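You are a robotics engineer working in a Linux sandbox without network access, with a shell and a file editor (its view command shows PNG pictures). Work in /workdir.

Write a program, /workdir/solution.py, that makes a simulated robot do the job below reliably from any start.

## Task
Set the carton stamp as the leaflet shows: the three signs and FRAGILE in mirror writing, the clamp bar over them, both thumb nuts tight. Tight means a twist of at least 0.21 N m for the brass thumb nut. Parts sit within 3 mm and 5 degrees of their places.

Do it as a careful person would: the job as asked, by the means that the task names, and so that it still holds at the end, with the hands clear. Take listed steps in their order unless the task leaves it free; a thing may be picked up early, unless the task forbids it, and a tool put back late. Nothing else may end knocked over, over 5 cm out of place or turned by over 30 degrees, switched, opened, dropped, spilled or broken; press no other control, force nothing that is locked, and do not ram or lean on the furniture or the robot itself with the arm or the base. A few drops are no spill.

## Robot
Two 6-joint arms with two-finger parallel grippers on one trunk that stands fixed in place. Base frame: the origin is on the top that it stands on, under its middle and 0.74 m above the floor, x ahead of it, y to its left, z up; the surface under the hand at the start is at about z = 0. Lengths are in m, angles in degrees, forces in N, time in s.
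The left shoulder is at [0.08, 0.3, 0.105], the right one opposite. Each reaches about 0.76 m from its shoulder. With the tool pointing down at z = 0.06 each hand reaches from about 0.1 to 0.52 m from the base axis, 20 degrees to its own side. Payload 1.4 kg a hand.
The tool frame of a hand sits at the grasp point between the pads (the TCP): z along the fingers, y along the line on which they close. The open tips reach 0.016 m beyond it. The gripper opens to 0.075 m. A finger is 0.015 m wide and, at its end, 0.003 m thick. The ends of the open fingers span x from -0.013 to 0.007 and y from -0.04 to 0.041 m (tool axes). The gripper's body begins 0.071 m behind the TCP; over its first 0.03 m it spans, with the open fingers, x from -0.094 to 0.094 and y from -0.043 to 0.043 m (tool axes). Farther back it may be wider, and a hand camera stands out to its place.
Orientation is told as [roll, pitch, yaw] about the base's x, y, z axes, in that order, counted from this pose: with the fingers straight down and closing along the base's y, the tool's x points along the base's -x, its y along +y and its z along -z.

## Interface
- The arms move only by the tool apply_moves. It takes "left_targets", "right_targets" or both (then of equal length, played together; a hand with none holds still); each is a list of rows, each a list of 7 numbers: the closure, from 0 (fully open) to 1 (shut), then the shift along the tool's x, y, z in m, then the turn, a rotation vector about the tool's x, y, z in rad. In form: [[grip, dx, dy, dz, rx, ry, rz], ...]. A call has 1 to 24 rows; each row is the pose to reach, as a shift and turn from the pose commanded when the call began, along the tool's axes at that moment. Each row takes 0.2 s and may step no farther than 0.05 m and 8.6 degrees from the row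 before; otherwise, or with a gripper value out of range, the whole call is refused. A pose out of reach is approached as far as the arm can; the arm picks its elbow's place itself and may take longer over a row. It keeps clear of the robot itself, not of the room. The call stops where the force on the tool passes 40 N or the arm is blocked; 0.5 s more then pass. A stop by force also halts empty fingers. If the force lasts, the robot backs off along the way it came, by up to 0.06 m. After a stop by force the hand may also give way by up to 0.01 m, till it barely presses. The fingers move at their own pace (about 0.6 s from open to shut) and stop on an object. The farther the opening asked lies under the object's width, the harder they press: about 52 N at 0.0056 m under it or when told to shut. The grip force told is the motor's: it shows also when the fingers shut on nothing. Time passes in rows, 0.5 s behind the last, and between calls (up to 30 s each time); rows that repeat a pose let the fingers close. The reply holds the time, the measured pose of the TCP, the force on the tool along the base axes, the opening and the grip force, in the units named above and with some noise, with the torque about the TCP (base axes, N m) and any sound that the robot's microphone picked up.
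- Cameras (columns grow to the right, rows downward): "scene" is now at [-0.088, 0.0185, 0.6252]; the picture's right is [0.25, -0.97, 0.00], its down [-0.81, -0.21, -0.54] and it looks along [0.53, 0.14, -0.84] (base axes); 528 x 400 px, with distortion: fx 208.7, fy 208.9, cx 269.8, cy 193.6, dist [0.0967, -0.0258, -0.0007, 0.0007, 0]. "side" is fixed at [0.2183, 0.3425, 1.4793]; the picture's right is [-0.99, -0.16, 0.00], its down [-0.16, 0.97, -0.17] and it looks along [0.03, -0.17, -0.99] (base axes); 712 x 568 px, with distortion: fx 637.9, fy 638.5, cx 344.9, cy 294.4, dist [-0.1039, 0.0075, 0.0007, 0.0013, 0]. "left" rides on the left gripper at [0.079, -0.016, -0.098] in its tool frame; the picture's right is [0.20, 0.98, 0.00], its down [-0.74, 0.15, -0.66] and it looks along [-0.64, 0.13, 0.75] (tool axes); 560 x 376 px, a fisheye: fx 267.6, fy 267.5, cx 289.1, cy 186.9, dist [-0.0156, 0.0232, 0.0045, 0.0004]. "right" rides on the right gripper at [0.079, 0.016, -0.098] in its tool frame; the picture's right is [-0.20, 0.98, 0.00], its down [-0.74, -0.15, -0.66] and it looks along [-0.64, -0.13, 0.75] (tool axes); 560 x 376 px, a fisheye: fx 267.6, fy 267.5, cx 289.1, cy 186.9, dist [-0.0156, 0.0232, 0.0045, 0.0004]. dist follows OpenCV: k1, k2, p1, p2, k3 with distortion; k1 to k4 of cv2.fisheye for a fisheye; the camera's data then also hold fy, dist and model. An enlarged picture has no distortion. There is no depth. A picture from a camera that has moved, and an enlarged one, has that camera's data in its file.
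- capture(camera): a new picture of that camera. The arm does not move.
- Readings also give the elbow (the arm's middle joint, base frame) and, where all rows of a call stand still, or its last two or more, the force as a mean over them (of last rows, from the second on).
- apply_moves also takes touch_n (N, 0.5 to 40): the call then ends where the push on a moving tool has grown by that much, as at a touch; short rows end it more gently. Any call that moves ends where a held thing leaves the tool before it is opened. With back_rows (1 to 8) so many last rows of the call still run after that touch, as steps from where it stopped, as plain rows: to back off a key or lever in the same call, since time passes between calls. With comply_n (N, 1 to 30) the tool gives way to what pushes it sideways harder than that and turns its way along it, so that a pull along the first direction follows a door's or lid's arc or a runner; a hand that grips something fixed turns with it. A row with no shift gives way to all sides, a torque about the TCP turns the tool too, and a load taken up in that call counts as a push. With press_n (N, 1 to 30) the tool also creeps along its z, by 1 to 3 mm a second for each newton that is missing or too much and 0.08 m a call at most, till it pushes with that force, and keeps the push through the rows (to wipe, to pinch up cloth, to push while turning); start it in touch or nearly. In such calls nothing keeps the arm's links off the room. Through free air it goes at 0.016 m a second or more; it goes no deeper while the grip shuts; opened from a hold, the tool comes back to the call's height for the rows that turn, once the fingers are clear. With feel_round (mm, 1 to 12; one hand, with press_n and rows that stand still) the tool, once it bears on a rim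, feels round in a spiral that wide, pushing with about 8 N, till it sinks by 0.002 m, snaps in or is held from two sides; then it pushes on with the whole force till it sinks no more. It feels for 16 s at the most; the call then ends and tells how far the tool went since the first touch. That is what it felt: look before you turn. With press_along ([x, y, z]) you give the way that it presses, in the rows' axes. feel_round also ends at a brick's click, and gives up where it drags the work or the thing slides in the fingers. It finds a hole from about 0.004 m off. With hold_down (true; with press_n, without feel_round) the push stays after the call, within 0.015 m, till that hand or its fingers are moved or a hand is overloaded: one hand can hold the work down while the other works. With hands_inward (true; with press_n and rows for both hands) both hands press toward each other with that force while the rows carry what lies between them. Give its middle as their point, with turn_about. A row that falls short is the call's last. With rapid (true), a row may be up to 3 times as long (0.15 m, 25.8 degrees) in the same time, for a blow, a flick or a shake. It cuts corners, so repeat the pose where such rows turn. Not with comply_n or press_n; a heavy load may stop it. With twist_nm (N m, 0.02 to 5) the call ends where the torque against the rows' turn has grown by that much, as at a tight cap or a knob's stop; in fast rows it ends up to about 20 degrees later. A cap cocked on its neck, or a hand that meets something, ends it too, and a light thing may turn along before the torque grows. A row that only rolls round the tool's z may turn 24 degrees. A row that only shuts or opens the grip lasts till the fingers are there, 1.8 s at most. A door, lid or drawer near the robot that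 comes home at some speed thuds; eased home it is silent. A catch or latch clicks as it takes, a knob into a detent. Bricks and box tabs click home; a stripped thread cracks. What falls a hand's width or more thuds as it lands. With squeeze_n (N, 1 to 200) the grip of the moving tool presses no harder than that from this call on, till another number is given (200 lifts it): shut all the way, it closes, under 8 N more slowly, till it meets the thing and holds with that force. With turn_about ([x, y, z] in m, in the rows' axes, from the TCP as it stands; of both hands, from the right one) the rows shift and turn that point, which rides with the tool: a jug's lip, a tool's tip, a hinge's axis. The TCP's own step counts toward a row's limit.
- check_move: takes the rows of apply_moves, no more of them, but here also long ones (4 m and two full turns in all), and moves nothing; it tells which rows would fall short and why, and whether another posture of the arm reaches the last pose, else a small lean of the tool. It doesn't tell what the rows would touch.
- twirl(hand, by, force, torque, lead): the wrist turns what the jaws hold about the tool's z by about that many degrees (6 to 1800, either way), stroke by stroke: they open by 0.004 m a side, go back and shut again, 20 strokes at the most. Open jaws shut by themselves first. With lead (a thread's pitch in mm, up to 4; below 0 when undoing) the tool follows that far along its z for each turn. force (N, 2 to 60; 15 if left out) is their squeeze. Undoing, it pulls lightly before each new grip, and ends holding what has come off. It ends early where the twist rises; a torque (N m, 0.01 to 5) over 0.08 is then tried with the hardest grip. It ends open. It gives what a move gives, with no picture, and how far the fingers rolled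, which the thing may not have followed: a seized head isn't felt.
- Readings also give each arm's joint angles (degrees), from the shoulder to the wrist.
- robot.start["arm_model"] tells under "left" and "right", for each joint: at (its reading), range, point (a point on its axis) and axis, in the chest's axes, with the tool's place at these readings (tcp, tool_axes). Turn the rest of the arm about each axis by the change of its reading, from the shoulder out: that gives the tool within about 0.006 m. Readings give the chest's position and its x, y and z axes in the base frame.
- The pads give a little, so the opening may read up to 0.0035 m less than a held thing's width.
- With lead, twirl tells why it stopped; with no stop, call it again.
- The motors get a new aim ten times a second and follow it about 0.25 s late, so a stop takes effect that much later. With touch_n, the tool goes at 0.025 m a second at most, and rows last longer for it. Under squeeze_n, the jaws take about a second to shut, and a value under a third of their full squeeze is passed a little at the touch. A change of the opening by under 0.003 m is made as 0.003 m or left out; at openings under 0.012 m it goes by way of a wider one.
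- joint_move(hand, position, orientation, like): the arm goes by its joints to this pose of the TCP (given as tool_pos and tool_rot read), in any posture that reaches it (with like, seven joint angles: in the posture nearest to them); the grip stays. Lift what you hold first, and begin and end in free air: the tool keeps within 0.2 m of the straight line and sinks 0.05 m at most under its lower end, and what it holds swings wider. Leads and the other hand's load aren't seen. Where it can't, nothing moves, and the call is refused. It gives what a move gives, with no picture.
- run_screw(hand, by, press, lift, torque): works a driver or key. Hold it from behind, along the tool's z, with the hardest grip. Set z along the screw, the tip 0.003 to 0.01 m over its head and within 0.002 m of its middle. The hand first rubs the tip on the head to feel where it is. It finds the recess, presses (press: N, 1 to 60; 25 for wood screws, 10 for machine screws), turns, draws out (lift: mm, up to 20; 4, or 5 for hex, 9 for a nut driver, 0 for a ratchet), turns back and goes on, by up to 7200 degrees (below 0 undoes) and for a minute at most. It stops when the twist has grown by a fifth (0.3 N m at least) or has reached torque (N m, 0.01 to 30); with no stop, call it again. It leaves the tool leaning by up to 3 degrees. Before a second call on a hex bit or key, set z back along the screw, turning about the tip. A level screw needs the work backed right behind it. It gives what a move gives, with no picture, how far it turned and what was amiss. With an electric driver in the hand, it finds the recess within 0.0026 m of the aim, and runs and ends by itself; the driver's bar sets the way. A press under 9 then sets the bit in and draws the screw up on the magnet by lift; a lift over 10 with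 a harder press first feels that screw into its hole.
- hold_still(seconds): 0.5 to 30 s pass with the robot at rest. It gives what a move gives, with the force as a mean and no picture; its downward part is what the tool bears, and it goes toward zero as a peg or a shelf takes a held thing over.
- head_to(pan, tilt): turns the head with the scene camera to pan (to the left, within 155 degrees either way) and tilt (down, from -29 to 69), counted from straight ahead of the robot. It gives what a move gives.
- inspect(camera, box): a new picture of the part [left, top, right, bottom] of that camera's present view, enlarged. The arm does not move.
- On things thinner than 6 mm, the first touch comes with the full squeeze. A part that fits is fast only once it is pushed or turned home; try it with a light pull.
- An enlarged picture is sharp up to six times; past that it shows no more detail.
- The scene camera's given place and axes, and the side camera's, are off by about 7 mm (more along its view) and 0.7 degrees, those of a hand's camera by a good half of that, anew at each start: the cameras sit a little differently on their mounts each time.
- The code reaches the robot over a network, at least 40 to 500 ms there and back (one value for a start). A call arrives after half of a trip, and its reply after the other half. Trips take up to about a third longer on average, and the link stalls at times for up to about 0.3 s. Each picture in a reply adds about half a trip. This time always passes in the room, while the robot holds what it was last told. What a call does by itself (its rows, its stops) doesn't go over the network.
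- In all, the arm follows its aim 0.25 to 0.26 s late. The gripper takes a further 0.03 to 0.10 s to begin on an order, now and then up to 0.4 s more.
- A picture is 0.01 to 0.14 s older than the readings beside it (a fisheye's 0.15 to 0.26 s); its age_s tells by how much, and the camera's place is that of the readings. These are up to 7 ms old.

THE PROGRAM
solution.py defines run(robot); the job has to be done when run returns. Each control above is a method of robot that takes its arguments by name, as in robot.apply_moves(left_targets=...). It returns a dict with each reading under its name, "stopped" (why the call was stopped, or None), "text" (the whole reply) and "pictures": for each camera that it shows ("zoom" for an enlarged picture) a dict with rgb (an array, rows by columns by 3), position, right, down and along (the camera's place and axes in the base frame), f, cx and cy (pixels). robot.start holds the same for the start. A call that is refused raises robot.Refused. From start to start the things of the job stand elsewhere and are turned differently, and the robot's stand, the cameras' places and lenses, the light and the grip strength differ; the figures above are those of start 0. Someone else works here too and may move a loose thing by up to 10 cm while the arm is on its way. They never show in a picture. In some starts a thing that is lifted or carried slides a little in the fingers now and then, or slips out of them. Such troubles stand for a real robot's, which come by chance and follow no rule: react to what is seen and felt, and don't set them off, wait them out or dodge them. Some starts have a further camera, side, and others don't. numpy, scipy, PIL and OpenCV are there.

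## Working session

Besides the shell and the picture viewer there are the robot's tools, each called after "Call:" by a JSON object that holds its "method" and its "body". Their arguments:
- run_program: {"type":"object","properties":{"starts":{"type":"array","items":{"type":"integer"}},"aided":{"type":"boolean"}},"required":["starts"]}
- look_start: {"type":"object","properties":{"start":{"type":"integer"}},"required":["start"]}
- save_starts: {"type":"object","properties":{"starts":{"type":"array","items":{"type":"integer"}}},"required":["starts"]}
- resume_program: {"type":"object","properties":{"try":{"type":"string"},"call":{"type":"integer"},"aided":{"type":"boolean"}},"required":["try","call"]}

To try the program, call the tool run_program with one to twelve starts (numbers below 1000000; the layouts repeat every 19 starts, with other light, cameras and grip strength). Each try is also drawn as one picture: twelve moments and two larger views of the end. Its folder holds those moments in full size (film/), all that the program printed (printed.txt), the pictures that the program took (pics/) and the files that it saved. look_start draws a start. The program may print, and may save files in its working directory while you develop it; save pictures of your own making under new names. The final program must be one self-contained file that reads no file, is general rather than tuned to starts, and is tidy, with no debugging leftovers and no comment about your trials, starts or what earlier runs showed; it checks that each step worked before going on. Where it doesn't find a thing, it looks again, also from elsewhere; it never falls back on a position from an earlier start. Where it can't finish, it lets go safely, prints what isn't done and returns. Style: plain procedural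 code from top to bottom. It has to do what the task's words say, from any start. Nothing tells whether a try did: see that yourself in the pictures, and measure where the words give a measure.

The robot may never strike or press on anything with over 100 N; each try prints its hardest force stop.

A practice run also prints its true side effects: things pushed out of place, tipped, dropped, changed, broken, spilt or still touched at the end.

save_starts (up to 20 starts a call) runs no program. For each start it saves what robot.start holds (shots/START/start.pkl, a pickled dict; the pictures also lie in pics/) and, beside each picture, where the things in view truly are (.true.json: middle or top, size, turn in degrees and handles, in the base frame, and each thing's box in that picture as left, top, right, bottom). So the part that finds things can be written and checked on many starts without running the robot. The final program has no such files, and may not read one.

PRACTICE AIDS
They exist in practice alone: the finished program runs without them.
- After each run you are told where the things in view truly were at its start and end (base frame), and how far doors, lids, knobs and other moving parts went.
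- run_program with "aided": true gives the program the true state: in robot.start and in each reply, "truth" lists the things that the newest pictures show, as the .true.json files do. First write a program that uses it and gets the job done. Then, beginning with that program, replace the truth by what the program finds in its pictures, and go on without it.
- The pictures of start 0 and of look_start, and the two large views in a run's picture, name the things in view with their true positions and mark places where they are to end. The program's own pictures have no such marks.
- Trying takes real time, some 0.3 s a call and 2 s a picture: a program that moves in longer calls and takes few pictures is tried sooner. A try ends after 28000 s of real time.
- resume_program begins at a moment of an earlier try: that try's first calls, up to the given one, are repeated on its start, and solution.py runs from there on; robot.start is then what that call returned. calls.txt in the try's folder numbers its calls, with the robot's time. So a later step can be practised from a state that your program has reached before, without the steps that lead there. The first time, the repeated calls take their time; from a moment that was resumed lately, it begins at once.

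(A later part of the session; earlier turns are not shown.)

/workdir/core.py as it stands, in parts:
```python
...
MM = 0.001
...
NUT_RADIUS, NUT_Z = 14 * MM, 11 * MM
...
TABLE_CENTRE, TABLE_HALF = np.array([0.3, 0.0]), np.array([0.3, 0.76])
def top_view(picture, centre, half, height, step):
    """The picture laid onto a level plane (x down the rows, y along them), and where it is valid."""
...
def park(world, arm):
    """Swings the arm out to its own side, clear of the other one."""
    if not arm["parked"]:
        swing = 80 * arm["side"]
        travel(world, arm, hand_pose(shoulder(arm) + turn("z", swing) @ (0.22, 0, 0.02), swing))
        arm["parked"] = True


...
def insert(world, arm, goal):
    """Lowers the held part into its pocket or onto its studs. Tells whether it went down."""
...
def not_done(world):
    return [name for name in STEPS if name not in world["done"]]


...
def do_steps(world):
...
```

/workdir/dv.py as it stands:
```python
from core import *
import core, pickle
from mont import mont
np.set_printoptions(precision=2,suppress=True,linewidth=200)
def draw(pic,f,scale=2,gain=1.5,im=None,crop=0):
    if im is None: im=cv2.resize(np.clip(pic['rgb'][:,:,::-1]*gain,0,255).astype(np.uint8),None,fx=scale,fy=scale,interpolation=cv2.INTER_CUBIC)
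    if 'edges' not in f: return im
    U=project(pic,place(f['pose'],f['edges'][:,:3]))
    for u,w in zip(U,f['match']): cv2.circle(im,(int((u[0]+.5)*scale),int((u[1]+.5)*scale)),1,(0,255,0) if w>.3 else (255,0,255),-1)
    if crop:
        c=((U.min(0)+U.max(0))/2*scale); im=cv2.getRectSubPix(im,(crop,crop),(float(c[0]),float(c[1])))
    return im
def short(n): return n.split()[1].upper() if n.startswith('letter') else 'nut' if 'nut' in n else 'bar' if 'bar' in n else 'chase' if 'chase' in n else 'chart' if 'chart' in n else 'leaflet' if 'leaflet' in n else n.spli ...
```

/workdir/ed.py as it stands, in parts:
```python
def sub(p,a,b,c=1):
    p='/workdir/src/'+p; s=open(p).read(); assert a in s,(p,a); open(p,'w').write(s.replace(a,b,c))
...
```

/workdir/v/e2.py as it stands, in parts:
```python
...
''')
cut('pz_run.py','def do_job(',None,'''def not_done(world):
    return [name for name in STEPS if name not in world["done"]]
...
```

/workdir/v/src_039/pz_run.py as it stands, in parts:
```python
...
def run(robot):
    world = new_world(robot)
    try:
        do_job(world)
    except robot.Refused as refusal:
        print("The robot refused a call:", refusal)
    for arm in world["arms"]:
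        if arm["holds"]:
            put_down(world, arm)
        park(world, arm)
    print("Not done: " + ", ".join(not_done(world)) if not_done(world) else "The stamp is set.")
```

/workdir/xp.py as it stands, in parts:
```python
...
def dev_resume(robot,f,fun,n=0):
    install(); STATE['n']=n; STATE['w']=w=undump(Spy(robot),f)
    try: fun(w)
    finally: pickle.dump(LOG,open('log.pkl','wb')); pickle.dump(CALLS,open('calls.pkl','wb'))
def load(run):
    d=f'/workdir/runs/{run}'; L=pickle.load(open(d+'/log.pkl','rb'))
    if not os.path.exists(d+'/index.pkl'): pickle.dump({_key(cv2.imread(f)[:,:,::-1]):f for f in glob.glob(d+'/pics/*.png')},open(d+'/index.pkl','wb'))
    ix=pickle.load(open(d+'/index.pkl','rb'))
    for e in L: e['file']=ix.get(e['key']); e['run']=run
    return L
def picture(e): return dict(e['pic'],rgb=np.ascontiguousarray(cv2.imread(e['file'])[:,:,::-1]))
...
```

```bash
cd /workdir && cat > solution.py <<'E'
import sys; sys.path.insert(0,'/workdir')
import xp, core
def fun(w):
    core.do_steps(w); core.print('DONE',core.not_done(w))
    for a in w['arms']: core.park(w,a)
def run(robot): xp.dev_resume(robot,'/workdir/runs/039_start55/state_first_nut.pkl',fun,487)
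E
```

```text
(no output)
```

Call:
{"method": "resume_program", "body": {"try": "039_start55", "call": 487, "aided": true}}

```text
start 55: the program ran to its end; ended at 1475 s after 363 calls; force stops 0; side effects: none; picture: runs/040_start55/film.png
truly, at the start (base frame, m): letter f type block middle [0.154, 0.397, 0.014], turned 117.0 degrees; letter r type block middle [0.499, 0.282, 0.014], turned -112.0 degrees; letter a type block middle [0.394, 0.248, 0.014], turned -54.0 degrees; letter g type block middle [0.199, 0.138, 0.014], turned -97.0 degrees; letter i type block middle [0.414, 0.51, 0.014], turned -62.0 degrees; letter l type block middle [0.333, 0.333, 0.014], turned 164.0 degrees; letter e type block middle [0.339, 0.271, 0.014], turned -53.0 degrees; arrows type block middle [0.345, -0.284, 0.014], turned 157.0 degrees; umbrella type block middle [0.249, -0.164, 0.014], turned -49.0 degrees; glass type block middle [0.172, -0.113, 0.014], turned 116.0 degrees; clamp bar middle [0.449, -0.022, 0.009], turned -83.0 degrees; brass thumb nut middle [0.132, -0.24, 0.006], turned -75.0 degrees; brass thumb nut middle [0.332, -0.183, 0.006], turned -47.0 degrees; letter k type block middle [0.407, 0.41, 0.014], turned -90.0 degrees; letter p type block middle [0.275, 0.344, 0.014], turned 0.0 degrees; carton stamp leaflet middle [0.638, 0.258, 0.133], turned -91.0 degrees
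truly, at the end (base frame, m): letter f type block middle [0.294, -0.027, 0.019], turned -90.0 degrees; letter r type block middle [0.294, -0.001, 0.019], turned -90.0 degrees; letter a type block middle [0.294, 0.025, 0.019], turned -90.0 degrees; letter g type block middle [0.294, 0.05, 0.019], turned -90.0 degrees; letter i type block middle [0.294, 0.075, 0.019], turned 89.0 degrees; letter l type block middle [0.294, 0.1, 0.019], turned -90.0 degrees; letter e type block middle [0.294, 0.126, 0.019], turned -90.0 degrees; arrows type block middle [0.353, -0.008, 0.019], turned -90.0 degrees; umbrella type block middle [0.353, 0.05, 0.019], turned -90.0 degrees; glass type block middle [0.353, 0.108, 0.019], turned -90.0 degrees; clamp bar middle [0.32, 0.051, 0.022], turned -90.0 degrees; brass thumb nut middle [0.32, 0.178, 0.025], turned -112.0 degrees; brass thumb nut middle [0.32, -0.078, 0.025], turned 74.0 degrees; letter p type block middle [0.275, 0.344, 0.014], turned 0.0 degrees; letter k type block middle [0.407, 0.41, 0.014], turned -90.0 degrees
[849] DONE []
```

```bash
cd /workdir && grep -n "SEARCH\|suspects\|look\|wrench\|PLAN" runs/040_start55/trace.txt | head -20; python3 - <<'E'
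from ed import *
sub('pz_run.py','''    except robot.Refused as refusal:
        print("The robot refused a call:", refusal)
''','''    except Exception as error:
        print("Stopped early:", repr(error))
        print("CRASH", __import__("traceback").format_exc())  # DEV
''')
E
./build.sh && python3 mkfinal.py && cp dev_solution.py solution.py && df -h /workdir | tail -1 && du -sh runs
```

```text
1:[487 0] SEARCH second nut
2:[493 890] look second nut 0.0 [-1.5  0.9 -0.4] 0.0
3:[496 895] look second nut 0.0 [0.4 1.7 0. ] 0.0
4:[500 902] look second nut 0.0 [ 1.2 -2.4  0.2] 0.0
5:[516 910]   suspects [[0.59, -0.06]]
7:[521 919] look second nut 0.0 [-0.9 -0.2  0.1] 0.0
8:[526 932] look second nut 0.0 [-0.4  0.3 -0. ] 0.0
9:[529 936] look second nut 0.0 [-1.4 -0.6 -0.3] 0.0
10:[534 948] look second nut 0.0 [ 1.5 -0.5 -0. ] 0.0
11:[537 952] look second nut 0.0 [-0.1  2.   0.1] 0.0
12:[541 962] look second nut 0.0 [-0.4  0.9 -0. ] 0.0
13:[544 966] look second nut 0.0 [ 1.3 -0.3  0.1] 0.0
14:[549 978] look second nut 0.0 [-1.3  0.2 -0. ] 0.0
15:[552 982] look second nut 0.0 [ 3.  -1.9  0.1] 0.0
16:[556 991] look second nut 0.0 [ 0.1  1.4 -0. ] 0.0
17:[559 994] look second nut 0.0 [ 4.4 -2.   0.4] 0.0
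18:[563 1002] look second nut 0.0 [0.1 0.8 0.1] 0.0
19:[567 1008] look second nut 0.0 [-0.4  0.1  0. ] 0.0
20:[571 1015] look second nut 0.0 [ 1.9 -0.   0.1] 0.0
21:[575 1021] look second nut 0.0 [ 0.6 -1.   0. ] 0.0
unused ['run']
2229 lines; long: []
prints ['print("Stopped early:", repr(error))', 'print("Not done: " + ", ".join(not_done(world)) if not_done(world) else "The stamp is set.")'] False
/dev/vda        252G  7.4G   74G  10% /
5.0G	runs
```

Call:
{"method": "run_program", "body": {"starts": [70,71,72,73,74,75,76,77,78,79,80,81], "aided": true}}

```text
start 70: the program ran to its end; ended at 1367 s after 695 calls; force stops 0; side effects: none; picture: runs/041_start70/film.png
truly, at the start (base frame, m): letter f type block middle [0.409, 0.238, 0.014], turned -67.0 degrees; letter r type block middle [0.361, 0.48, 0.014], turned 163.0 degrees; letter a type block middle [0.37, 0.364, 0.014], turned 153.0 degrees; letter g type block middle [0.379, 0.307, 0.014], turned -34.0 degrees; letter i type block middle [0.43, 0.002, 0.014], turned 52.0 degrees; letter l type block middle [0.182, 0.276, 0.014], turned -64.0 degrees; letter e type block middle [0.272, 0.23, 0.014], turned 77.0 degrees; arrows type block middle [0.085, -0.123, 0.014], turned -8.0 degrees; umbrella type block middle [0.324, -0.263, 0.014], turned -99.0 degrees; glass type block middle [0.216, -0.06, 0.014], turned 30.0 degrees; clamp bar middle [0.498, 0.244, 0.009], turned -86.0 degrees; brass thumb nut middle [0.405, -0.268, 0.006], turned -168.0 degrees; brass thumb nut middle [0.276, -0.358, 0.006], turned 149.0 degrees; letter k type block middle [0.407, 0.41, 0.014], turned -90.0 degrees; letter p type block middle [0.275, 0.344, 0.014], turned 0.0 degrees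; type setting chart middle [0.594, -0.163, 0.107], turned -87.0 degrees
truly, at the end (base frame, m): letter f type block middle [0.294, -0.026, 0.019], turned -90.0 degrees; letter r type block middle [0.294, -0.001, 0.019], turned -90.0 degrees; letter a type block middle [0.294, 0.025, 0.019], turned -90.0 degrees; letter g type block middle [0.294, 0.05, 0.019], turned -90.0 degrees; letter i type block middle [0.294, 0.076, 0.019], turned 90.0 degrees; letter l type block middle [0.294, 0.101, 0.019], turned -90.0 degrees; letter e type block middle [0.294, 0.126, 0.019], turned -90.0 degrees; arrows type block middle [0.353, -0.008, 0.019], turned -91.0 degrees; umbrella type block middle [0.353, 0.05, 0.019], turned -90.0 degrees; glass type block middle [0.353, 0.108, 0.019], turned -90.0 degrees; clamp bar middle [0.32, 0.051, 0.022], turned -90.0 degrees; brass thumb nut middle [0.32, 0.178, 0.025], turned -111.0 degrees; brass thumb nut middle [0.32, -0.078, 0.025], turned -106.0 degrees; letter p type block middle [0.275, 0.344, 0.014], turned 0.0 degrees; letter k type block middle [0.407, 0.41, 0.014], turned -90.0 degrees
[340] STOP apply_moves stopped in row 5 (left hand): the held thing left the tool; the commanded pose is now the measured one
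[341] LOST after lift 0.0 None
[695] The stamp is set.

start 71: the program ran to its end; ended at 1460 s after 716 calls; force stops 0; side effects: none; picture: runs/041_start71/film.png
truly, at the start (base frame, m): letter f type block middle [0.172, 0.003, 0.014], turned 48.0 degrees; letter r type block middle [0.225, 0.216, 0.014], turned -25.0 degrees; letter a type block middle [0.261, 0.292, 0.014], turned -78.0 degrees; letter g type block middle [0.345, 0.268, 0.014], turned -118.0 degrees; letter i type block middle [0.314, 0.399, 0.014], turned -161.0 degrees; letter l type block middle [0.298, 0.488, 0.014], turned -3.0 degrees; letter e type block middle [0.411, 0.3, 0.014], turned -22.0 degrees; arrows type block middle [0.41, -0.16, 0.014], turned -174.0 degrees; umbrella type block middle [0.527, -0.35, 0.014], turned -97.0 degrees; glass type block middle [0.526, -0.109, 0.014], turned 43.0 degrees; clamp bar middle [0.437, 0.031, 0.009], turned -96.0 degrees; brass thumb nut middle [0.2, -0.304, 0.006], turned -171.0 degrees; brass thumb nut middle [0.22, -0.203, 0.006], turned -69.0 degrees; letter k type block middle [0.407, 0.41, 0.014], turned -90.0 degrees; letter p type block middle [0.275, 0.344, 0.014], turned 0.0 degrees; carton stamp leaflet middle [0.602, 0.263, 0.133], turned -88.0 degrees
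truly, at the end (base frame, m): letter f type block middle [0.294, -0.026, 0.019], turned -90.0 degrees; letter r type block middle [0.294, -0.001, 0.019], turned -90.0 degrees; letter a type block middle [0.294, 0.024, 0.019], turned -90.0 degrees; letter g type block middle [0.294, 0.05, 0.019], turned -90.0 degrees; letter i type block middle [0.294, 0.075, 0.019], turned 90.0 degrees; letter l type block middle [0.294, 0.101, 0.019], turned -90.0 degrees; letter e type block middle [0.294, 0.126, 0.019], turned -90.0 degrees; arrows type block middle [0.352, -0.008, 0.019], turned -90.0 degrees; umbrella type block middle [0.353, 0.05, 0.019], turned -90.0 degrees; glass type block middle [0.353, 0.108, 0.019], turned -90.0 degrees; clamp bar middle [0.32, 0.05, 0.022], turned -90.0 degrees; brass thumb nut middle [0.32, -0.078, 0.025], turned -135.0 degrees; brass thumb nut middle [0.32, 0.178, 0.025], turned -22.0 degrees; letter p type block middle [0.275, 0.344, 0.014], turned 0.0 degrees; letter k type block middle [0.407, 0.41, 0.014], turned -90.0 degrees
[716] The stamp is set.

start 72: the program ran to its end; ended at 1387 s after 708 calls; force stops 0; side effects: none; picture: runs/041_start72/film.png
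truly, at the start (base frame, m): letter f type block middle [0.365, 0.208, 0.014], turned -25.0 degrees; letter r type block middle [0.149, 0.073, 0.014], turned 81.0 degrees; letter a type block middle [0.212, 0.064, 0.014], turned 7.0 degrees; letter g type block middle [0.321, 0.409, 0.014], turned 138.0 degrees; letter i type block middle [0.332, 0.156, 0.014], turned 101.0 degrees; letter l type block middle [0.392, 0.264, 0.014], turned -134.0 degrees; letter e type block middle [0.154, 0.139, 0.014], turned -129.0 degrees; arrows type block middle [0.364, -0.388, 0.014], turned 126.0 degrees; umbrella type block middle [0.236, -0.249, 0.014], turned -168.0 degrees; glass type block middle [0.484, -0.353, 0.014], turned 164.0 degrees; clamp bar middle [0.471, 0.045, 0.009], turned -104.0 degrees; brass thumb nut middle [0.319, -0.316, 0.006], turned -26.0 degrees; brass thumb nut middle [0.444, -0.269, 0.006], turned 142.0 degrees; letter k type block middle [0.407, 0.31, 0.014], turned -90.0 degrees; letter p type block middle [0.275, 0.244, 0.014], turned 0.0 degrees; type setting chart middle [0.643, -0.31, 0.107], turned -100.0 degrees
truly, at the end (base frame, m): letter f type block middle [0.294, -0.126, 0.019], turned -90.0 degrees; letter r type block middle [0.294, -0.101, 0.019], turned -90.0 degrees; letter a type block middle [0.293, -0.076, 0.019], turned -90.0 degrees; letter g type block middle [0.294, -0.05, 0.019], turned -91.0 degrees; letter i type block middle [0.293, -0.025, 0.019], turned 90.0 degrees; letter l type block middle [0.294, 0.001, 0.019], turned -90.0 degrees; letter e type block middle [0.294, 0.026, 0.019], turned -90.0 degrees; arrows type block middle [0.352, -0.108, 0.019], turned -90.0 degrees; umbrella type block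 middle [0.353, -0.05, 0.019], turned -90.0 degrees; glass type block middle [0.352, 0.008, 0.019], turned -90.0 degrees; clamp bar middle [0.32, -0.049, 0.022], turned -90.0 degrees; brass thumb nut middle [0.32, 0.078, 0.025], turned 89.0 degrees; brass thumb nut middle [0.32, -0.178, 0.025], turned -33.0 degrees; letter p type block middle [0.275, 0.244, 0.014], turned 0.0 degrees; letter k type block middle [0.407, 0.31, 0.014], turned -90.0 degrees
[708] The stamp is set.

start 73: the program ran to its end; ended at 1360 s after 764 calls; force stops 0; side effects: none; picture: runs/041_start73/film.png
truly, at the start (base frame, m): letter f type block middle [0.154, 0.062, 0.014], turned -35.0 degrees; letter r type block middle [0.193, 0.176, 0.014], turned -155.0 degrees; letter a type block middle [0.306, 0.168, 0.014], turned 149.0 degrees; letter g type block middle [0.447, 0.264, 0.014], turned 50.0 degrees; letter i type block middle [0.371, 0.22, 0.014], turned 107.0 degrees; letter l type block middle [0.235, 0.296, 0.014], turned -168.0 degrees; letter e type block middle [0.406, 0.363, 0.014], turned -64.0 degrees; arrows type block middle [0.186, -0.321, 0.014], turned -8.0 degrees; umbrella type block middle [0.224, -0.455, 0.014], turned 82.0 degrees; glass type block middle [0.179, -0.154, 0.014], turned 78.0 degrees; clamp bar middle [0.436, 0.016, 0.009], turned -88.0 degrees; brass thumb nut middle [0.436, -0.163, 0.006], turned -129.0 degrees; brass thumb nut middle [0.493, -0.431, 0.006], turned -148.0 degrees; letter k type block middle [0.407, 0.31, 0.014], turned -90.0 degrees; letter p type block middle [0.275, 0.244, 0.014], turned 0.0 degrees; type setting chart middle [0.624, -0.314, 0.107], turned -90.0 degrees
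truly, at the end (base frame, m): letter f type block middle [0.294, -0.126, 0.019], turned -90.0 degrees; letter r type block middle [0.294, -0.101, 0.019], turned -90.0 degrees; letter a type block middle [0.294, -0.075, 0.019], turned -90.0 degrees; letter g type block middle [0.294, -0.05, 0.019], turned -90.0 degrees; letter i type block middle [0.294, -0.024, 0.019], turned 90.0 degrees; letter l type block middle [0.294, 0.001, 0.019], turned -90.0 degrees; letter e type block middle [0.294, 0.026, 0.019], turned -91.0 degrees; arrows type block middle [0.353, -0.108, 0.019], turned -90.0 degrees; umbrella type block middle [0.353, -0.05, 0.019], turned -90.0 degrees; glass type block middle [0.353, 0.008, 0.019], turned -90.0 degrees; clamp bar middle [0.319, -0.051, 0.022], turned -90.0 degrees; brass thumb nut middle [0.32, 0.078, 0.025], turned -97.0 degrees; brass thumb nut middle [0.32, -0.178, 0.025], turned 29.0 degrees; letter p type block middle [0.275, 0.244, 0.014], turned 0.0 degrees; letter k type block middle [0.407, 0.31, 0.014], turned -90.0 degrees
[764] The stamp is set.

start 74: the program ran to its end; ended at 1447 s after 866 calls; force stops 0; side effects: none; picture: runs/041_start74/film.png
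truly, at the start (base frame, m): letter f type block middle [0.154, 0.397, 0.014], turned 117.0 degrees; letter r type block middle [0.499, 0.282, 0.014], turned -112.0 degrees; letter a type block middle [0.394, 0.248, 0.014], turned -54.0 degrees; letter g type block middle [0.199, 0.138, 0.014], turned -97.0 degrees; letter i type block middle [0.414, 0.51, 0.014], turned -62.0 degrees; letter l type block middle [0.333, 0.333, 0.014], turned 164.0 degrees; letter e type block middle [0.339, 0.271, 0.014], turned -53.0 degrees; arrows type block middle [0.345, -0.284, 0.014], turned 157.0 degrees; umbrella type block middle [0.249, -0.164, 0.014], turned -49.0 degrees; glass type block middle [0.172, -0.113, 0.014], turned 116.0 degrees; clamp bar middle [0.449, -0.022, 0.009], turned -83.0 degrees; brass thumb nut middle [0.132, -0.24, 0.006], turned -75.0 degrees; brass thumb nut middle [0.332, -0.183, 0.006], turned -47.0 degrees; letter k type block middle [0.407, 0.41, 0.014], turned -90.0 degrees; letter p type block middle [0.275, 0.344, 0.014], turned 0.0 degrees; carton stamp leaflet middle [0.638, 0.258, 0.133], turned -91.0 degrees
truly, at the end (base frame, m): letter f type block middle [0.294, -0.026, 0.019], turned -91.0 degrees; letter r type block middle [0.294, -0.001, 0.019], turned -90.0 degrees; letter a type block middle [0.294, 0.024, 0.019], turned -91.0 degrees; letter g type block middle [0.294, 0.05, 0.019], turned -91.0 degrees; letter i type block middle [0.294, 0.075, 0.019], turned 89.0 degrees; letter l type block middle [0.294, 0.101, 0.019], turned -90.0 degrees; letter e type block middle [0.294, 0.126, 0.019], turned -90.0 degrees; arrows type block middle [0.353, -0.008, 0.019], turned -90.0 degrees; umbrella type block middle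 [0.353, 0.05, 0.019], turned -90.0 degrees; glass type block middle [0.353, 0.108, 0.019], turned -90.0 degrees; clamp bar middle [0.32, 0.049, 0.022], turned -90.0 degrees; brass thumb nut middle [0.32, 0.178, 0.025], turned -81.0 degrees; brass thumb nut middle [0.32, -0.078, 0.025], turned 75.0 degrees; letter p type block middle [0.275, 0.344, 0.014], turned 0.0 degrees; letter k type block middle [0.407, 0.41, 0.014], turned -90.0 degrees
[866] The stamp is set.

start 75: the program ran to its end; ended at 1422 s after 763 calls; force stops 0; side effects: none; picture: runs/041_start75/film.png
truly, at the start (base frame, m): letter f type block middle [0.392, 0.104, 0.014], turned 54.0 degrees; letter r type block middle [0.352, 0.203, 0.014], turned -158.0 degrees; letter a type block middle [0.183, 0.137, 0.014], turned -72.0 degrees; letter g type block middle [0.328, 0.046, 0.014], turned -141.0 degrees; letter i type block middle [0.176, 0.008, 0.014], turned 60.0 degrees; letter l type block middle [0.207, 0.193, 0.014], turned -21.0 degrees; letter e type block middle [0.452, 0.123, 0.014], turned 47.0 degrees; arrows type block middle [0.191, -0.456, 0.014], turned 13.0 degrees; umbrella type block middle [0.114, -0.435, 0.014], turned 35.0 degrees; glass type block middle [0.521, -0.238, 0.014], turned -114.0 degrees; clamp bar middle [0.434, -0.152, 0.009], turned -94.0 degrees; brass thumb nut middle [0.443, -0.365, 0.006], turned 77.0 degrees; brass thumb nut middle [0.178, -0.221, 0.006], turned 126.0 degrees; letter k type block middle [0.407, 0.21, 0.014], turned -90.0 degrees; iron type chase middle [0.327, -0.15, 0.015], turned -90.0 degrees; letter p type block middle [0.275, 0.144, 0.014], turned 0.0 degrees
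truly, at the end (base frame, m): letter f type block middle [0.294, -0.226, 0.019], turned -90.0 degrees; letter r type block middle [0.294, -0.201, 0.019], turned -90.0 degrees; letter a type block middle [0.294, -0.175, 0.019], turned -90.0 degrees; letter g type block middle [0.294, -0.15, 0.019], turned -90.0 degrees; letter i type block middle [0.294, -0.125, 0.019], turned 90.0 degrees; letter l type block middle [0.294, -0.099, 0.019], turned -90.0 degrees; letter e type block middle [0.294, -0.074, 0.019], turned -90.0 degrees; arrows type block middle [0.353, -0.208, 0.019], turned -90.0 degrees; umbrella type block middle [0.353, -0.15, 0.019], turned -90.0 degrees; glass type block middle [0.353, -0.092, 0.019], turned -90.0 degrees; clamp bar middle [0.32, -0.151, 0.022], turned -90.0 degrees; brass thumb nut middle [0.32, -0.022, 0.025], turned -71.0 degrees; brass thumb nut middle [0.32, -0.278, 0.025], turned 102.0 degrees; letter p type block middle [0.275, 0.144, 0.014], turned 0.0 degrees; letter k type block middle [0.407, 0.21, 0.014], turned -90.0 degrees; iron type chase middle [0.327, -0.15, 0.015], turned -90.0 degrees
[763] The stamp is set.

start 76: the program ran to its end; ended at 1354 s after 734 calls; force stops 0; side effects: none; picture: runs/041_start76/film.png
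truly, at the start (base frame, m): letter f type block middle [0.148, 0.128, 0.014], turned -49.0 degrees; letter r type block middle [0.13, 0.456, 0.014], turned 25.0 degrees; letter a type block middle [0.195, 0.023, 0.014], turned 166.0 degrees; letter g type block middle [0.347, 0.342, 0.014], turned 139.0 degrees; letter i type block middle [0.323, 0.413, 0.014], turned -68.0 degrees; letter l type block middle [0.272, 0.543, 0.014], turned 63.0 degrees; letter e type block middle [0.176, 0.076, 0.014], turned -52.0 degrees; arrows type block middle [0.393, -0.163, 0.014], turned -64.0 degrees; umbrella type block middle [0.349, -0.242, 0.014], turned -53.0 degrees; glass type block middle [0.468, -0.153, 0.014], turned 13.0 degrees; clamp bar middle [0.441, 0.171, 0.009], turned -99.0 degrees; brass thumb nut middle [0.286, -0.329, 0.006], turned 134.0 degrees; brass thumb nut middle [0.195, -0.188, 0.006], turned -70.0 degrees; letter k type block middle [0.407, 0.41, 0.014], turned -90.0 degrees; letter p type block middle [0.275, 0.344, 0.014], turned 0.0 degrees; carton stamp leaflet middle [0.635, 0.263, 0.133], turned -99.0 degrees
truly, at the end (base frame, m): letter f type block middle [0.294, -0.026, 0.019], turned -90.0 degrees; letter r type block middle [0.294, 0.0, 0.019], turned -90.0 degrees; letter a type block middle [0.294, 0.025, 0.019], turned -90.0 degrees; letter g type block middle [0.294, 0.05, 0.019], turned -90.0 degrees; letter i type block middle [0.294, 0.076, 0.019], turned 90.0 degrees; letter l type block middle [0.294, 0.101, 0.019], turned -91.0 degrees; letter e type block middle [0.294, 0.126, 0.019], turned -90.0 degrees; arrows type block middle [0.353, -0.008, 0.019], turned -90.0 degrees; umbrella type block middle [0.353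, 0.05, 0.019], turned -90.0 degrees; glass type block middle [0.353, 0.108, 0.019], turned -90.0 degrees; clamp bar middle [0.32, 0.049, 0.022], turned -90.0 degrees; brass thumb nut middle [0.32, -0.078, 0.025], turned -106.0 degrees; brass thumb nut middle [0.32, 0.178, 0.025], turned -21.0 degrees; letter p type block middle [0.275, 0.344, 0.014], turned 0.0 degrees; letter k type block middle [0.407, 0.41, 0.014], turned -90.0 degrees
[734] The stamp is set.

start 77: the program ran to its end; ended at 660 s after 408 calls; force stops 0; side effects: none; picture: runs/041_start77/film.png
truly, at the start (base frame, m): letter f type block middle [0.471, 0.623, 0.014], turned 81.0 degrees; letter r type block middle [0.197, 0.236, 0.014], turned 105.0 degrees; letter a type block middle [0.256, 0.49, 0.014], turned -152.0 degrees; letter g type block middle [0.12, 0.635, 0.014], turned -117.0 degrees; letter i type block middle [0.353, 0.551, 0.014], turned -20.0 degrees; letter l type block middle [0.11, 0.525, 0.014], turned 135.0 degrees; letter e type block middle [0.428, 0.533, 0.014], turned -117.0 degrees; arrows type block middle [0.343, -0.114, 0.014], turned 42.0 degrees; umbrella type block middle [0.449, 0.039, 0.014], turned -6.0 degrees; glass type block middle [0.341, -0.027, 0.014], turned 138.0 degrees; clamp bar middle [0.459, 0.262, 0.009], turned -93.0 degrees; brass thumb nut middle [0.309, 0.037, 0.006], turned -167.0 degrees; brass thumb nut middle [0.192, 0.119, 0.006], turned 91.0 degrees; letter p type block middle [0.275, 0.544, 0.014], turned 0.0 degrees; letter k type block middle [0.407, 0.61, 0.014], turned -90.0 degrees; type setting chart middle [0.623, 0.024, 0.107], turned -78.0 degrees
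truly, at the end (base frame, m): letter f type block middle [0.294, 0.174, 0.019], turned -90.0 degrees; letter r type block middle [0.294, 0.199, 0.019], turned -90.0 degrees; letter a type block middle [0.294, 0.224, 0.019], turned -90.0 degrees; letter g type block middle [0.294, 0.25, 0.019], turned -91.0 degrees; letter i type block middle [0.294, 0.275, 0.019], turned 90.0 degrees; letter l type block middle [0.193, 0.389, 0.011], turned 0.0 degrees; letter e type block middle [0.428, 0.533, 0.014], turned -117.0 degrees; arrows type block middle [0.353, 0.192, 0.019], turned -90.0 degrees; umbrella type block middle [0.353, 0.25, 0.019], turned -90.0 degrees; glass type block middle [0.353, 0.308, 0.019], turned -90.0 degrees; clamp bar middle [0.459, 0.262, 0.009], turned -93.0 degrees; brass thumb nut middle [0.309, 0.037, 0.006], turned -167.0 degrees; brass thumb nut middle [0.192, 0.119, 0.006], turned 91.0 degrees; letter p type block middle [0.275, 0.544, 0.014], turned 0.0 degrees; letter k type block middle [0.407, 0.61, 0.014], turned -90.0 degrees; iron type chase middle [0.327, 0.25, 0.015], turned -90.0 degrees
[252] STOP apply_moves stopped in row 18 (left hand): the held thing left the tool; the commanded pose is now the measured one
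[252] LOST or tipped L 0.0 5
[269] NO PLAN L [0.2  0.39 0.01] 89.64800845171334
[279] NO PLAN L [0.2  0.39 0.01] 88.30609477548147
[289] NO PLAN L [0.2  0.39 0.01] 88.72586444718925
[299] NO PLAN L [0.2  0.39 0.01] 88.93136606518752
[309] NO PLAN L [0.2  0.39 0.01] 88.82721306771414
[319] NO PLAN L [0.2  0.39 0.01] 88.79705048622169
[328] NO PLAN L [0.2  0.39 0.01] 87.79392754388489
[338] NO PLAN L [0.2  0.39 0.01] 86.896201452614
[349] NO PLAN L [0.2  0.39 0.01] 89.20467034225587
[359] NO PLAN L [0.2  0.39 0.01] 89.35765795032341
[368] NO PLAN L [0.2  0.39 0.01] 87.54550554968213
[378] NO PLAN L [0.2  0.39 0.01] 88.8384185365583
[387] NO PLAN L [0.2  0.39 0.01] 87.27772155230979
[397] NO PLAN L [0.2  0.39 0.01] 89.14881201522972
[407] NO PLAN L [0.2  0.39 0.01] 88.93340703240646
[408] Not done: L, E, bar, first nut, second nut

start 78: the program ran to its end; ended at 1503 s after 748 calls; force stops 0; side effects: none; picture: runs/041_start78/film.png
truly, at the start (base frame, m): letter f type block middle [0.231, 0.063, 0.014], turned -172.0 degrees; letter r type block middle [0.526, -0.166, 0.014], turned -178.0 degrees; letter a type block middle [0.081, 0.007, 0.014], turned -176.0 degrees; letter g type block middle [0.138, 0.154, 0.014], turned 59.0 degrees; letter i type block middle [0.308, 0.195, 0.014], turned 80.0 degrees; letter l type block middle [0.14, -0.157, 0.014], turned -122.0 degrees; letter e type block middle [0.451, 0.0, 0.014], turned 3.0 degrees; arrows type block middle [0.291, -0.563, 0.014], turned 176.0 degrees; umbrella type block middle [0.198, -0.289, 0.014], turned 10.0 degrees; glass type block middle [0.204, -0.406, 0.014], turned -88.0 degrees; clamp bar middle [0.419, -0.234, 0.009], turned -91.0 degrees; brass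 thumb nut middle [0.344, -0.432, 0.006], turned 50.0 degrees; brass thumb nut middle [0.517, -0.049, 0.006], turned 180.0 degrees; letter k type block middle [0.407, 0.21, 0.014], turned -90.0 degrees; iron type chase middle [0.327, -0.15, 0.015], turned -90.0 degrees; letter p type block middle [0.275, 0.144, 0.014], turned 0.0 degrees
truly, at the end (base frame, m): letter f type block middle [0.293, -0.226, 0.019], turned -90.0 degrees; letter r type block middle [0.294, -0.201, 0.019], turned -90.0 degrees; letter a type block middle [0.294, -0.175, 0.019], turned -90.0 degrees; letter g type block middle [0.294, -0.15, 0.019], turned -90.0 degrees; letter i type block middle [0.294, -0.124, 0.019], turned 90.0 degrees; letter l type block middle [0.294, -0.099, 0.019], turned -90.0 degrees; letter e type block middle [0.294, -0.074, 0.019], turned -90.0 degrees; arrows type block middle [0.353, -0.208, 0.019], turned -90.0 degrees; umbrella type block middle [0.353, -0.149, 0.019], turned -90.0 degrees; glass type block middle [0.352, -0.092, 0.019], turned -90.0 degrees; clamp bar middle [0.32, -0.149, 0.022], turned -90.0 degrees; brass thumb nut middle [0.32, -0.022, 0.025], turned 169.0 degrees; brass thumb nut middle [0.32, -0.278, 0.025], turned -112.0 degrees; letter p type block middle [0.275, 0.144, 0.014], turned 0.0 degrees; iron type chase middle [0.327, -0.15, 0.015], turned -90.0 degrees
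[748] The stamp is set.

start 79: the program ran to its end; ended at 1224 s after 669 calls; force stops 0; side effects: none; picture: runs/041_start79/film.png
truly, at the start (base frame, m): letter f type block middle [0.204, 0.122, 0.014], turned 94.0 degrees; letter r type block middle [0.426, 0.108, 0.014], turned 26.0 degrees; letter a type block middle [0.286, 0.168, 0.014], turned 22.0 degrees; letter g type block middle [0.362, 0.42, 0.014], turned 70.0 degrees; letter i type block middle [0.372, 0.181, 0.014], turned -144.0 degrees; letter l type block middle [0.178, 0.18, 0.014], turned -155.0 degrees; letter e type block middle [0.521, 0.167, 0.014], turned -12.0 degrees; arrows type block middle [0.153, -0.199, 0.014], turned 55.0 degrees; umbrella type block middle [0.296, -0.289, 0.014], turned -64.0 degrees; glass type block middle [0.489, -0.387, 0.014], turned -20.0 degrees; clamp bar middle [0.48, -0.133, 0.009], turned 70.0 degrees; brass thumb nut middle [0.296, -0.354, 0.006], turned -82.0 degrees; brass thumb nut middle [0.238, -0.394, 0.006], turned 48.0 degrees; letter k type block middle [0.407, 0.31, 0.014], turned -90.0 degrees; letter p type block middle [0.275, 0.244, 0.014], turned 0.0 degrees; type setting chart middle [0.665, -0.273, 0.107], turned -95.0 degrees
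truly, at the end (base frame, m): letter f type block middle [0.294, -0.126, 0.019], turned -90.0 degrees; letter r type block middle [0.294, -0.101, 0.019], turned -90.0 degrees; letter a type block middle [0.294, -0.075, 0.019], turned -90.0 degrees; letter g type block middle [0.294, -0.05, 0.019], turned -91.0 degrees; letter i type block middle [0.294, -0.024, 0.019], turned 90.0 degrees; letter l type block middle [0.294, 0.001, 0.019], turned -90.0 degrees; letter e type block middle [0.294, 0.026, 0.019], turned -90.0 degrees; arrows type block middle [0.352, -0.108, 0.019], turned -90.0 degrees; umbrella type block middle [0.353, -0.05, 0.019], turned -90.0 degrees; glass type block middle [0.353, 0.008, 0.019], turned -90.0 degrees; clamp bar middle [0.32, -0.051, 0.022], turned 90.0 degrees; brass thumb nut middle [0.32, 0.078, 0.025], turned -39.0 degrees; brass thumb nut middle [0.32, -0.178, 0.025], turned 150.0 degrees; letter p type block middle [0.275, 0.244, 0.014], turned 0.0 degrees; letter k type block middle [0.407, 0.31, 0.014], turned -90.0 degrees
[669] The stamp is set.

start 80: the program ran to its end; ended at 1376 s after 752 calls; force stops 0; side effects: none; picture: runs/041_start80/film.png
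truly, at the start (base frame, m): letter f type block middle [0.5, -0.171, 0.014], turned -14.0 degrees; letter r type block middle [0.401, 0.136, 0.014], turned -29.0 degrees; letter a type block middle [0.476, 0.121, 0.014], turned -164.0 degrees; letter g type block middle [0.339, 0.384, 0.014], turned -171.0 degrees; letter i type block middle [0.211, 0.189, 0.014], turned 101.0 degrees; letter l type block middle [0.316, 0.311, 0.014], turned 60.0 degrees; letter e type block middle [0.306, 0.152, 0.014], turned 33.0 degrees; arrows type block middle [0.25, -0.248, 0.014], turned 21.0 degrees; umbrella type block middle [0.44, -0.277, 0.014], turned 113.0 degrees; glass type block middle [0.171, -0.447, 0.014], turned -64.0 degrees; clamp bar middle [0.431, -0.083, 0.009], turned 90.0 degrees; brass thumb nut middle [0.166, -0.136, 0.006], turned 21.0 degrees; brass thumb nut middle [0.32, -0.471, 0.006], turned -108.0 degrees; letter k type block middle [0.407, 0.31, 0.014], turned -90.0 degrees; letter p type block middle [0.275, 0.244, 0.014], turned 0.0 degrees; type setting chart middle [0.641, -0.28, 0.107], turned -80.0 degrees
truly, at the end (base frame, m): letter f type block middle [0.294, -0.126, 0.019], turned -89.0 degrees; letter r type block middle [0.294, -0.101, 0.019], turned -90.0 degrees; letter a type block middle [0.294, -0.075, 0.019], turned -90.0 degrees; letter g type block middle [0.294, -0.05, 0.019], turned -90.0 degrees; letter i type block middle [0.294, -0.025, 0.019], turned 90.0 degrees; letter l type block middle [0.294, 0.001, 0.019], turned -90.0 degrees; letter e type block middle [0.294, 0.026, 0.019], turned -90.0 degrees; arrows type block middle [0.353, -0.108, 0.019], turned -90.0 degrees; umbrella type block middle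 [0.352, -0.05, 0.019], turned -90.0 degrees; glass type block middle [0.353, 0.008, 0.019], turned -90.0 degrees; clamp bar middle [0.319, -0.05, 0.022], turned 90.0 degrees; brass thumb nut middle [0.32, -0.178, 0.025], turned 119.0 degrees; brass thumb nut middle [0.32, 0.078, 0.025], turned -67.0 degrees; letter p type block middle [0.275, 0.244, 0.014], turned 0.0 degrees; letter k type block middle [0.407, 0.31, 0.014], turned -90.0 degrees
[752] The stamp is set.

start 81: the program ran to its end; ended at 1480 s after 820 calls; force stops 0; side effects: none; picture: runs/041_start81/film.png
truly, at the start (base frame, m): letter f type block middle [0.431, 0.04, 0.014], turned -15.0 degrees; letter r type block middle [0.486, 0.036, 0.014], turned 59.0 degrees; letter a type block middle [0.449, -0.022, 0.014], turned 132.0 degrees; letter g type block middle [0.167, -0.209, 0.014], turned -43.0 degrees; letter i type block middle [0.058, -0.11, 0.014], turned 137.0 degrees; letter l type block middle [0.367, 0.177, 0.014], turned 28.0 degrees; letter e type block middle [0.091, 0.151, 0.014], turned 178.0 degrees; arrows type block middle [0.435, -0.44, 0.014], turned 1.0 degrees; umbrella type block middle [0.186, -0.547, 0.014], turned 111.0 degrees; glass type block middle [0.318, -0.675, 0.014], turned 179.0 degrees; clamp bar middle [0.463, -0.246, 0.009], turned 96.0 degrees; brass thumb nut middle [0.195, -0.365, 0.006], turned -134.0 degrees; brass thumb nut middle [0.436, -0.531, 0.006], turned -80.0 degrees; iron type chase middle [0.327, -0.25, 0.015], turned -90.0 degrees; letter k type block middle [0.407, 0.11, 0.014], turned -90.0 degrees; letter p type block middle [0.275, 0.044, 0.014], turned 0.0 degrees
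truly, at the end (base frame, m): letter f type block middle [0.294, -0.326, 0.019], turned -90.0 degrees; letter r type block middle [0.294, -0.3, 0.019], turned -90.0 degrees; letter a type block middle [0.294, -0.275, 0.019], turned -90.0 degrees; letter g type block middle [0.294, -0.25, 0.019], turned -90.0 degrees; letter i type block middle [0.294, -0.224, 0.019], turned 90.0 degrees; letter l type block middle [0.294, -0.199, 0.019], turned -90.0 degrees; letter e type block middle [0.294, -0.174, 0.019], turned -90.0 degrees; arrows type block middle [0.353, -0.308, 0.019], turned -90.0 degrees; umbrella type block middle [0.353, -0.25, 0.019], turned -90.0 degrees; glass type block middle [0.353, -0.192, 0.019], turned -90.0 degrees; clamp bar middle [0.32, -0.249, 0.022], turned 90.0 degrees; brass thumb nut middle [0.32, -0.122, 0.025], turned -51.0 degrees; brass thumb nut middle [0.32, -0.378, 0.025], turned -105.0 degrees; iron type chase middle [0.327, -0.25, 0.015], turned -90.0 degrees
[820] The stamp is set.
```

```bash
cd /workdir; sed -n '/\[24[0-9] /,/\[280 /p' runs/041_start77/trace.txt | cut -c1-170 | head -50; cat > t33.py <<'E'
from xp import *
L=load('040_start55'); H=[e for e in L if e['by']=='head_pictures' and e['file']]
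cells=list(itertools.product((-1 / 2, 1 / 2), np.arange(-5, 6, 2) / 6))*3; half=TABLE_HALF/(2,6)+.03
for e,c in zip(H,cells):
    centre=TABLE_CENTRE+c*TABLE_HALF
    if (abs(centre-(.13,-.24))<half).all() and centre[1]>-.2:
        colours, valid, points = top_view(picture(e), centre, half, NUT_Z, MM)
        grey = np.uint8(np.minimum(colours.mean(-1), 255)); m=cv2.medianBlur(grey,71); near=norm(points-(.128,-.241),axis=-1)<.025
        print(grey[near].max(),np.median(m[near]),[((grey>k*m)&near).sum() for k in (1.15,1.2,1.25,1.3,1.35)])
E
python3 t33.py
```

```text
[242 497] chase 0.77 137 [-0.08 -0.86  0.62 -0.01 -0.06 -0.11]
[243 497]    glyph I 0.99 (np.float64(0.99), 'I', -1)
[243 497] is_set I 0.84 0.5 [[-0.1, 0.5, 0.2], [0.0, 0.4, 0.2]]
[243 497] MARK I 243
[243 497] PLAN L 496.8 left 270 10.0 [0.29 0.3  0.01]
[247 504]    glyph L 1.0 (np.float64(0.67), 'E', 1)
[247 504] look L 0.56 [-0.7 -0.5  0.3] 0.5
[248 509] grasp [ 0.4 -0.6 -1. ]
[249 510] width 0.0211
[251 512] held L 0.63 [-0.3 -0.  -1.7  0.1 -0.2 -0.4]
[252 518] STOP apply_moves stopped in row 18 (left hand): the held thing left the tool; the commanded pose is now the measured one
[252 518] LOST or tipped L 0.0 5
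[254 521] SEARCH L
[258 525]    fallen L 0.0 0 [241. 448.  60.] 6
[259 525]    red 0.0
[259 525]    fallen L 0.5 59 [202. 391.  17.] 103
[259 525] look L 0.5 [-39.6 -55.9 -42.8] 103.0
[262 531]    red 0.0
[262 531]    fallen L 0.74 67 [199. 391.  11.] 90
[262 531] look L 0.74 [-3.   0.3 -5.4] 89.6
[264 533] check left hand would fall short: row 20, 21, 22, 23, 24 (row 20: the arm would meet the robot's body; short by 0.013 m and 0.0 degrees; no clear posture reache
[265 533] check left hand would fall short: row 20, 21, 22, 23, 24 (row 20: the arm would meet the robot's body; short by 0.01 m and 0.0 degrees; no clear posture reaches
[267 536] check left hand would fall short: row 20, 21, 22, 23, 24 (row 20: the arm would meet the robot's body; short by 0.008 m and 0.0 degrees; no clear posture reache
[268 536] check left hand would fall short: row 20, 21, 22, 23, 24 (row 20: the arm would meet the robot's body; short by 0.008 m and 0.0 degrees; no clear posture reache
[269 536] check left hand would fall short: row 20, 21, 22, 23, 24 (row 20: the arm would meet the robot's body; short by 0.011 m and 0.0 degrees; no clear posture reache
[269 536] NO PLAN L [0.2  0.39 0.01] 89.64800845171334
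[269 536] SEARCH L
[272 539]    red 0.0
[272 539]    fallen L 0.57 72 [198. 391.  12.] 88
[272 539] look L 0.57 [-0.3  0.1  0.4] 88.3
[274 542] check left hand would fall short: row 20, 21, 22, 23, 24 (row 20: the arm would meet the robot's body; short by 0.013 m and 0.0 degrees; no clear posture reache
[275 542] check left hand would fall short: row 20, 21, 22, 23, 24 (row 20: the arm would meet the robot's body; short by 0.009 m and 0.0 degrees; no clear posture reache
[277 544] check left hand would fall short: row 20, 21, 22, 23, 24 (row 20: the arm would meet the robot's body; short by 0.006 m and 0.0 degrees; no clear posture reache
[278 544] check left hand would fall short: row 20, 21, 22, 23, 24 (row 20: the arm would meet the robot's body; short by 0.05 m and 0.0 degrees; no clear posture reaches
[279 544] check left hand would fall short: row 20, 21, 22, 23, 24 (row 20: the arm would meet the robot's body; short by 0.05 m and 0.0 degrees; no clear posture reaches
[279 544] NO PLAN L [0.2  0.39 0.01] 88.30609477548147
[279 544] SEARCH L
[282 548]    red 0.0
[282 548]    fallen L 0.57 139 [198. 391.  11.] 89
[282 548] look L 0.57 [ 0.  -0.2 -0.3] 88.7
[284 551] check left hand would fall short: row 20, 21, 22, 23, 24 (row 20: the arm would meet the robot's body; short by 0.013 m and 0.0 degrees; no clear posture reache
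[285 551] check left hand would fall short: row 20, 21, 22, 23, 24 (row 20: the arm would meet the robot's body; short by 0.009 m and 0.0 degrees; no clear posture reache
[287 553] check left hand would fall short: row 20, 21, 22, 23, 24 (row 20: the arm would meet the robot's body; short by 0.006 m and 0.0 degrees; no clear posture reache
[288 553] check left hand would fall short: row 20, 21, 22, 23, 24 (row 20: the arm would meet the robot's body; short by 0.008 m and 0.0 degrees; no clear posture reache
[289 553] check left hand would fall short: row 20, 21, 22, 23, 24 (row 20: the arm would meet the robot's body; short by 0.011 m and 0.0 degrees; no clear posture reache
[289 553] NO PLAN L [0.2  0.39 0.01] 88.72586444718925
[289 553] SEARCH L
[292 557]    red 0.0
[292 557]    fallen L 0.5 124 [198. 391.  11.] 89
[292 557] look L 0.5 [ 0.1  0.  -0. ] 88.9
248 174.0 [np.int64(505), np.int64(483), np.int64(446), np.int64(416), np.int64(373)]
247 173.0 [np.int64(512), np.int64(483), np.int64(451), np.int64(421), np.int64(378)]
```

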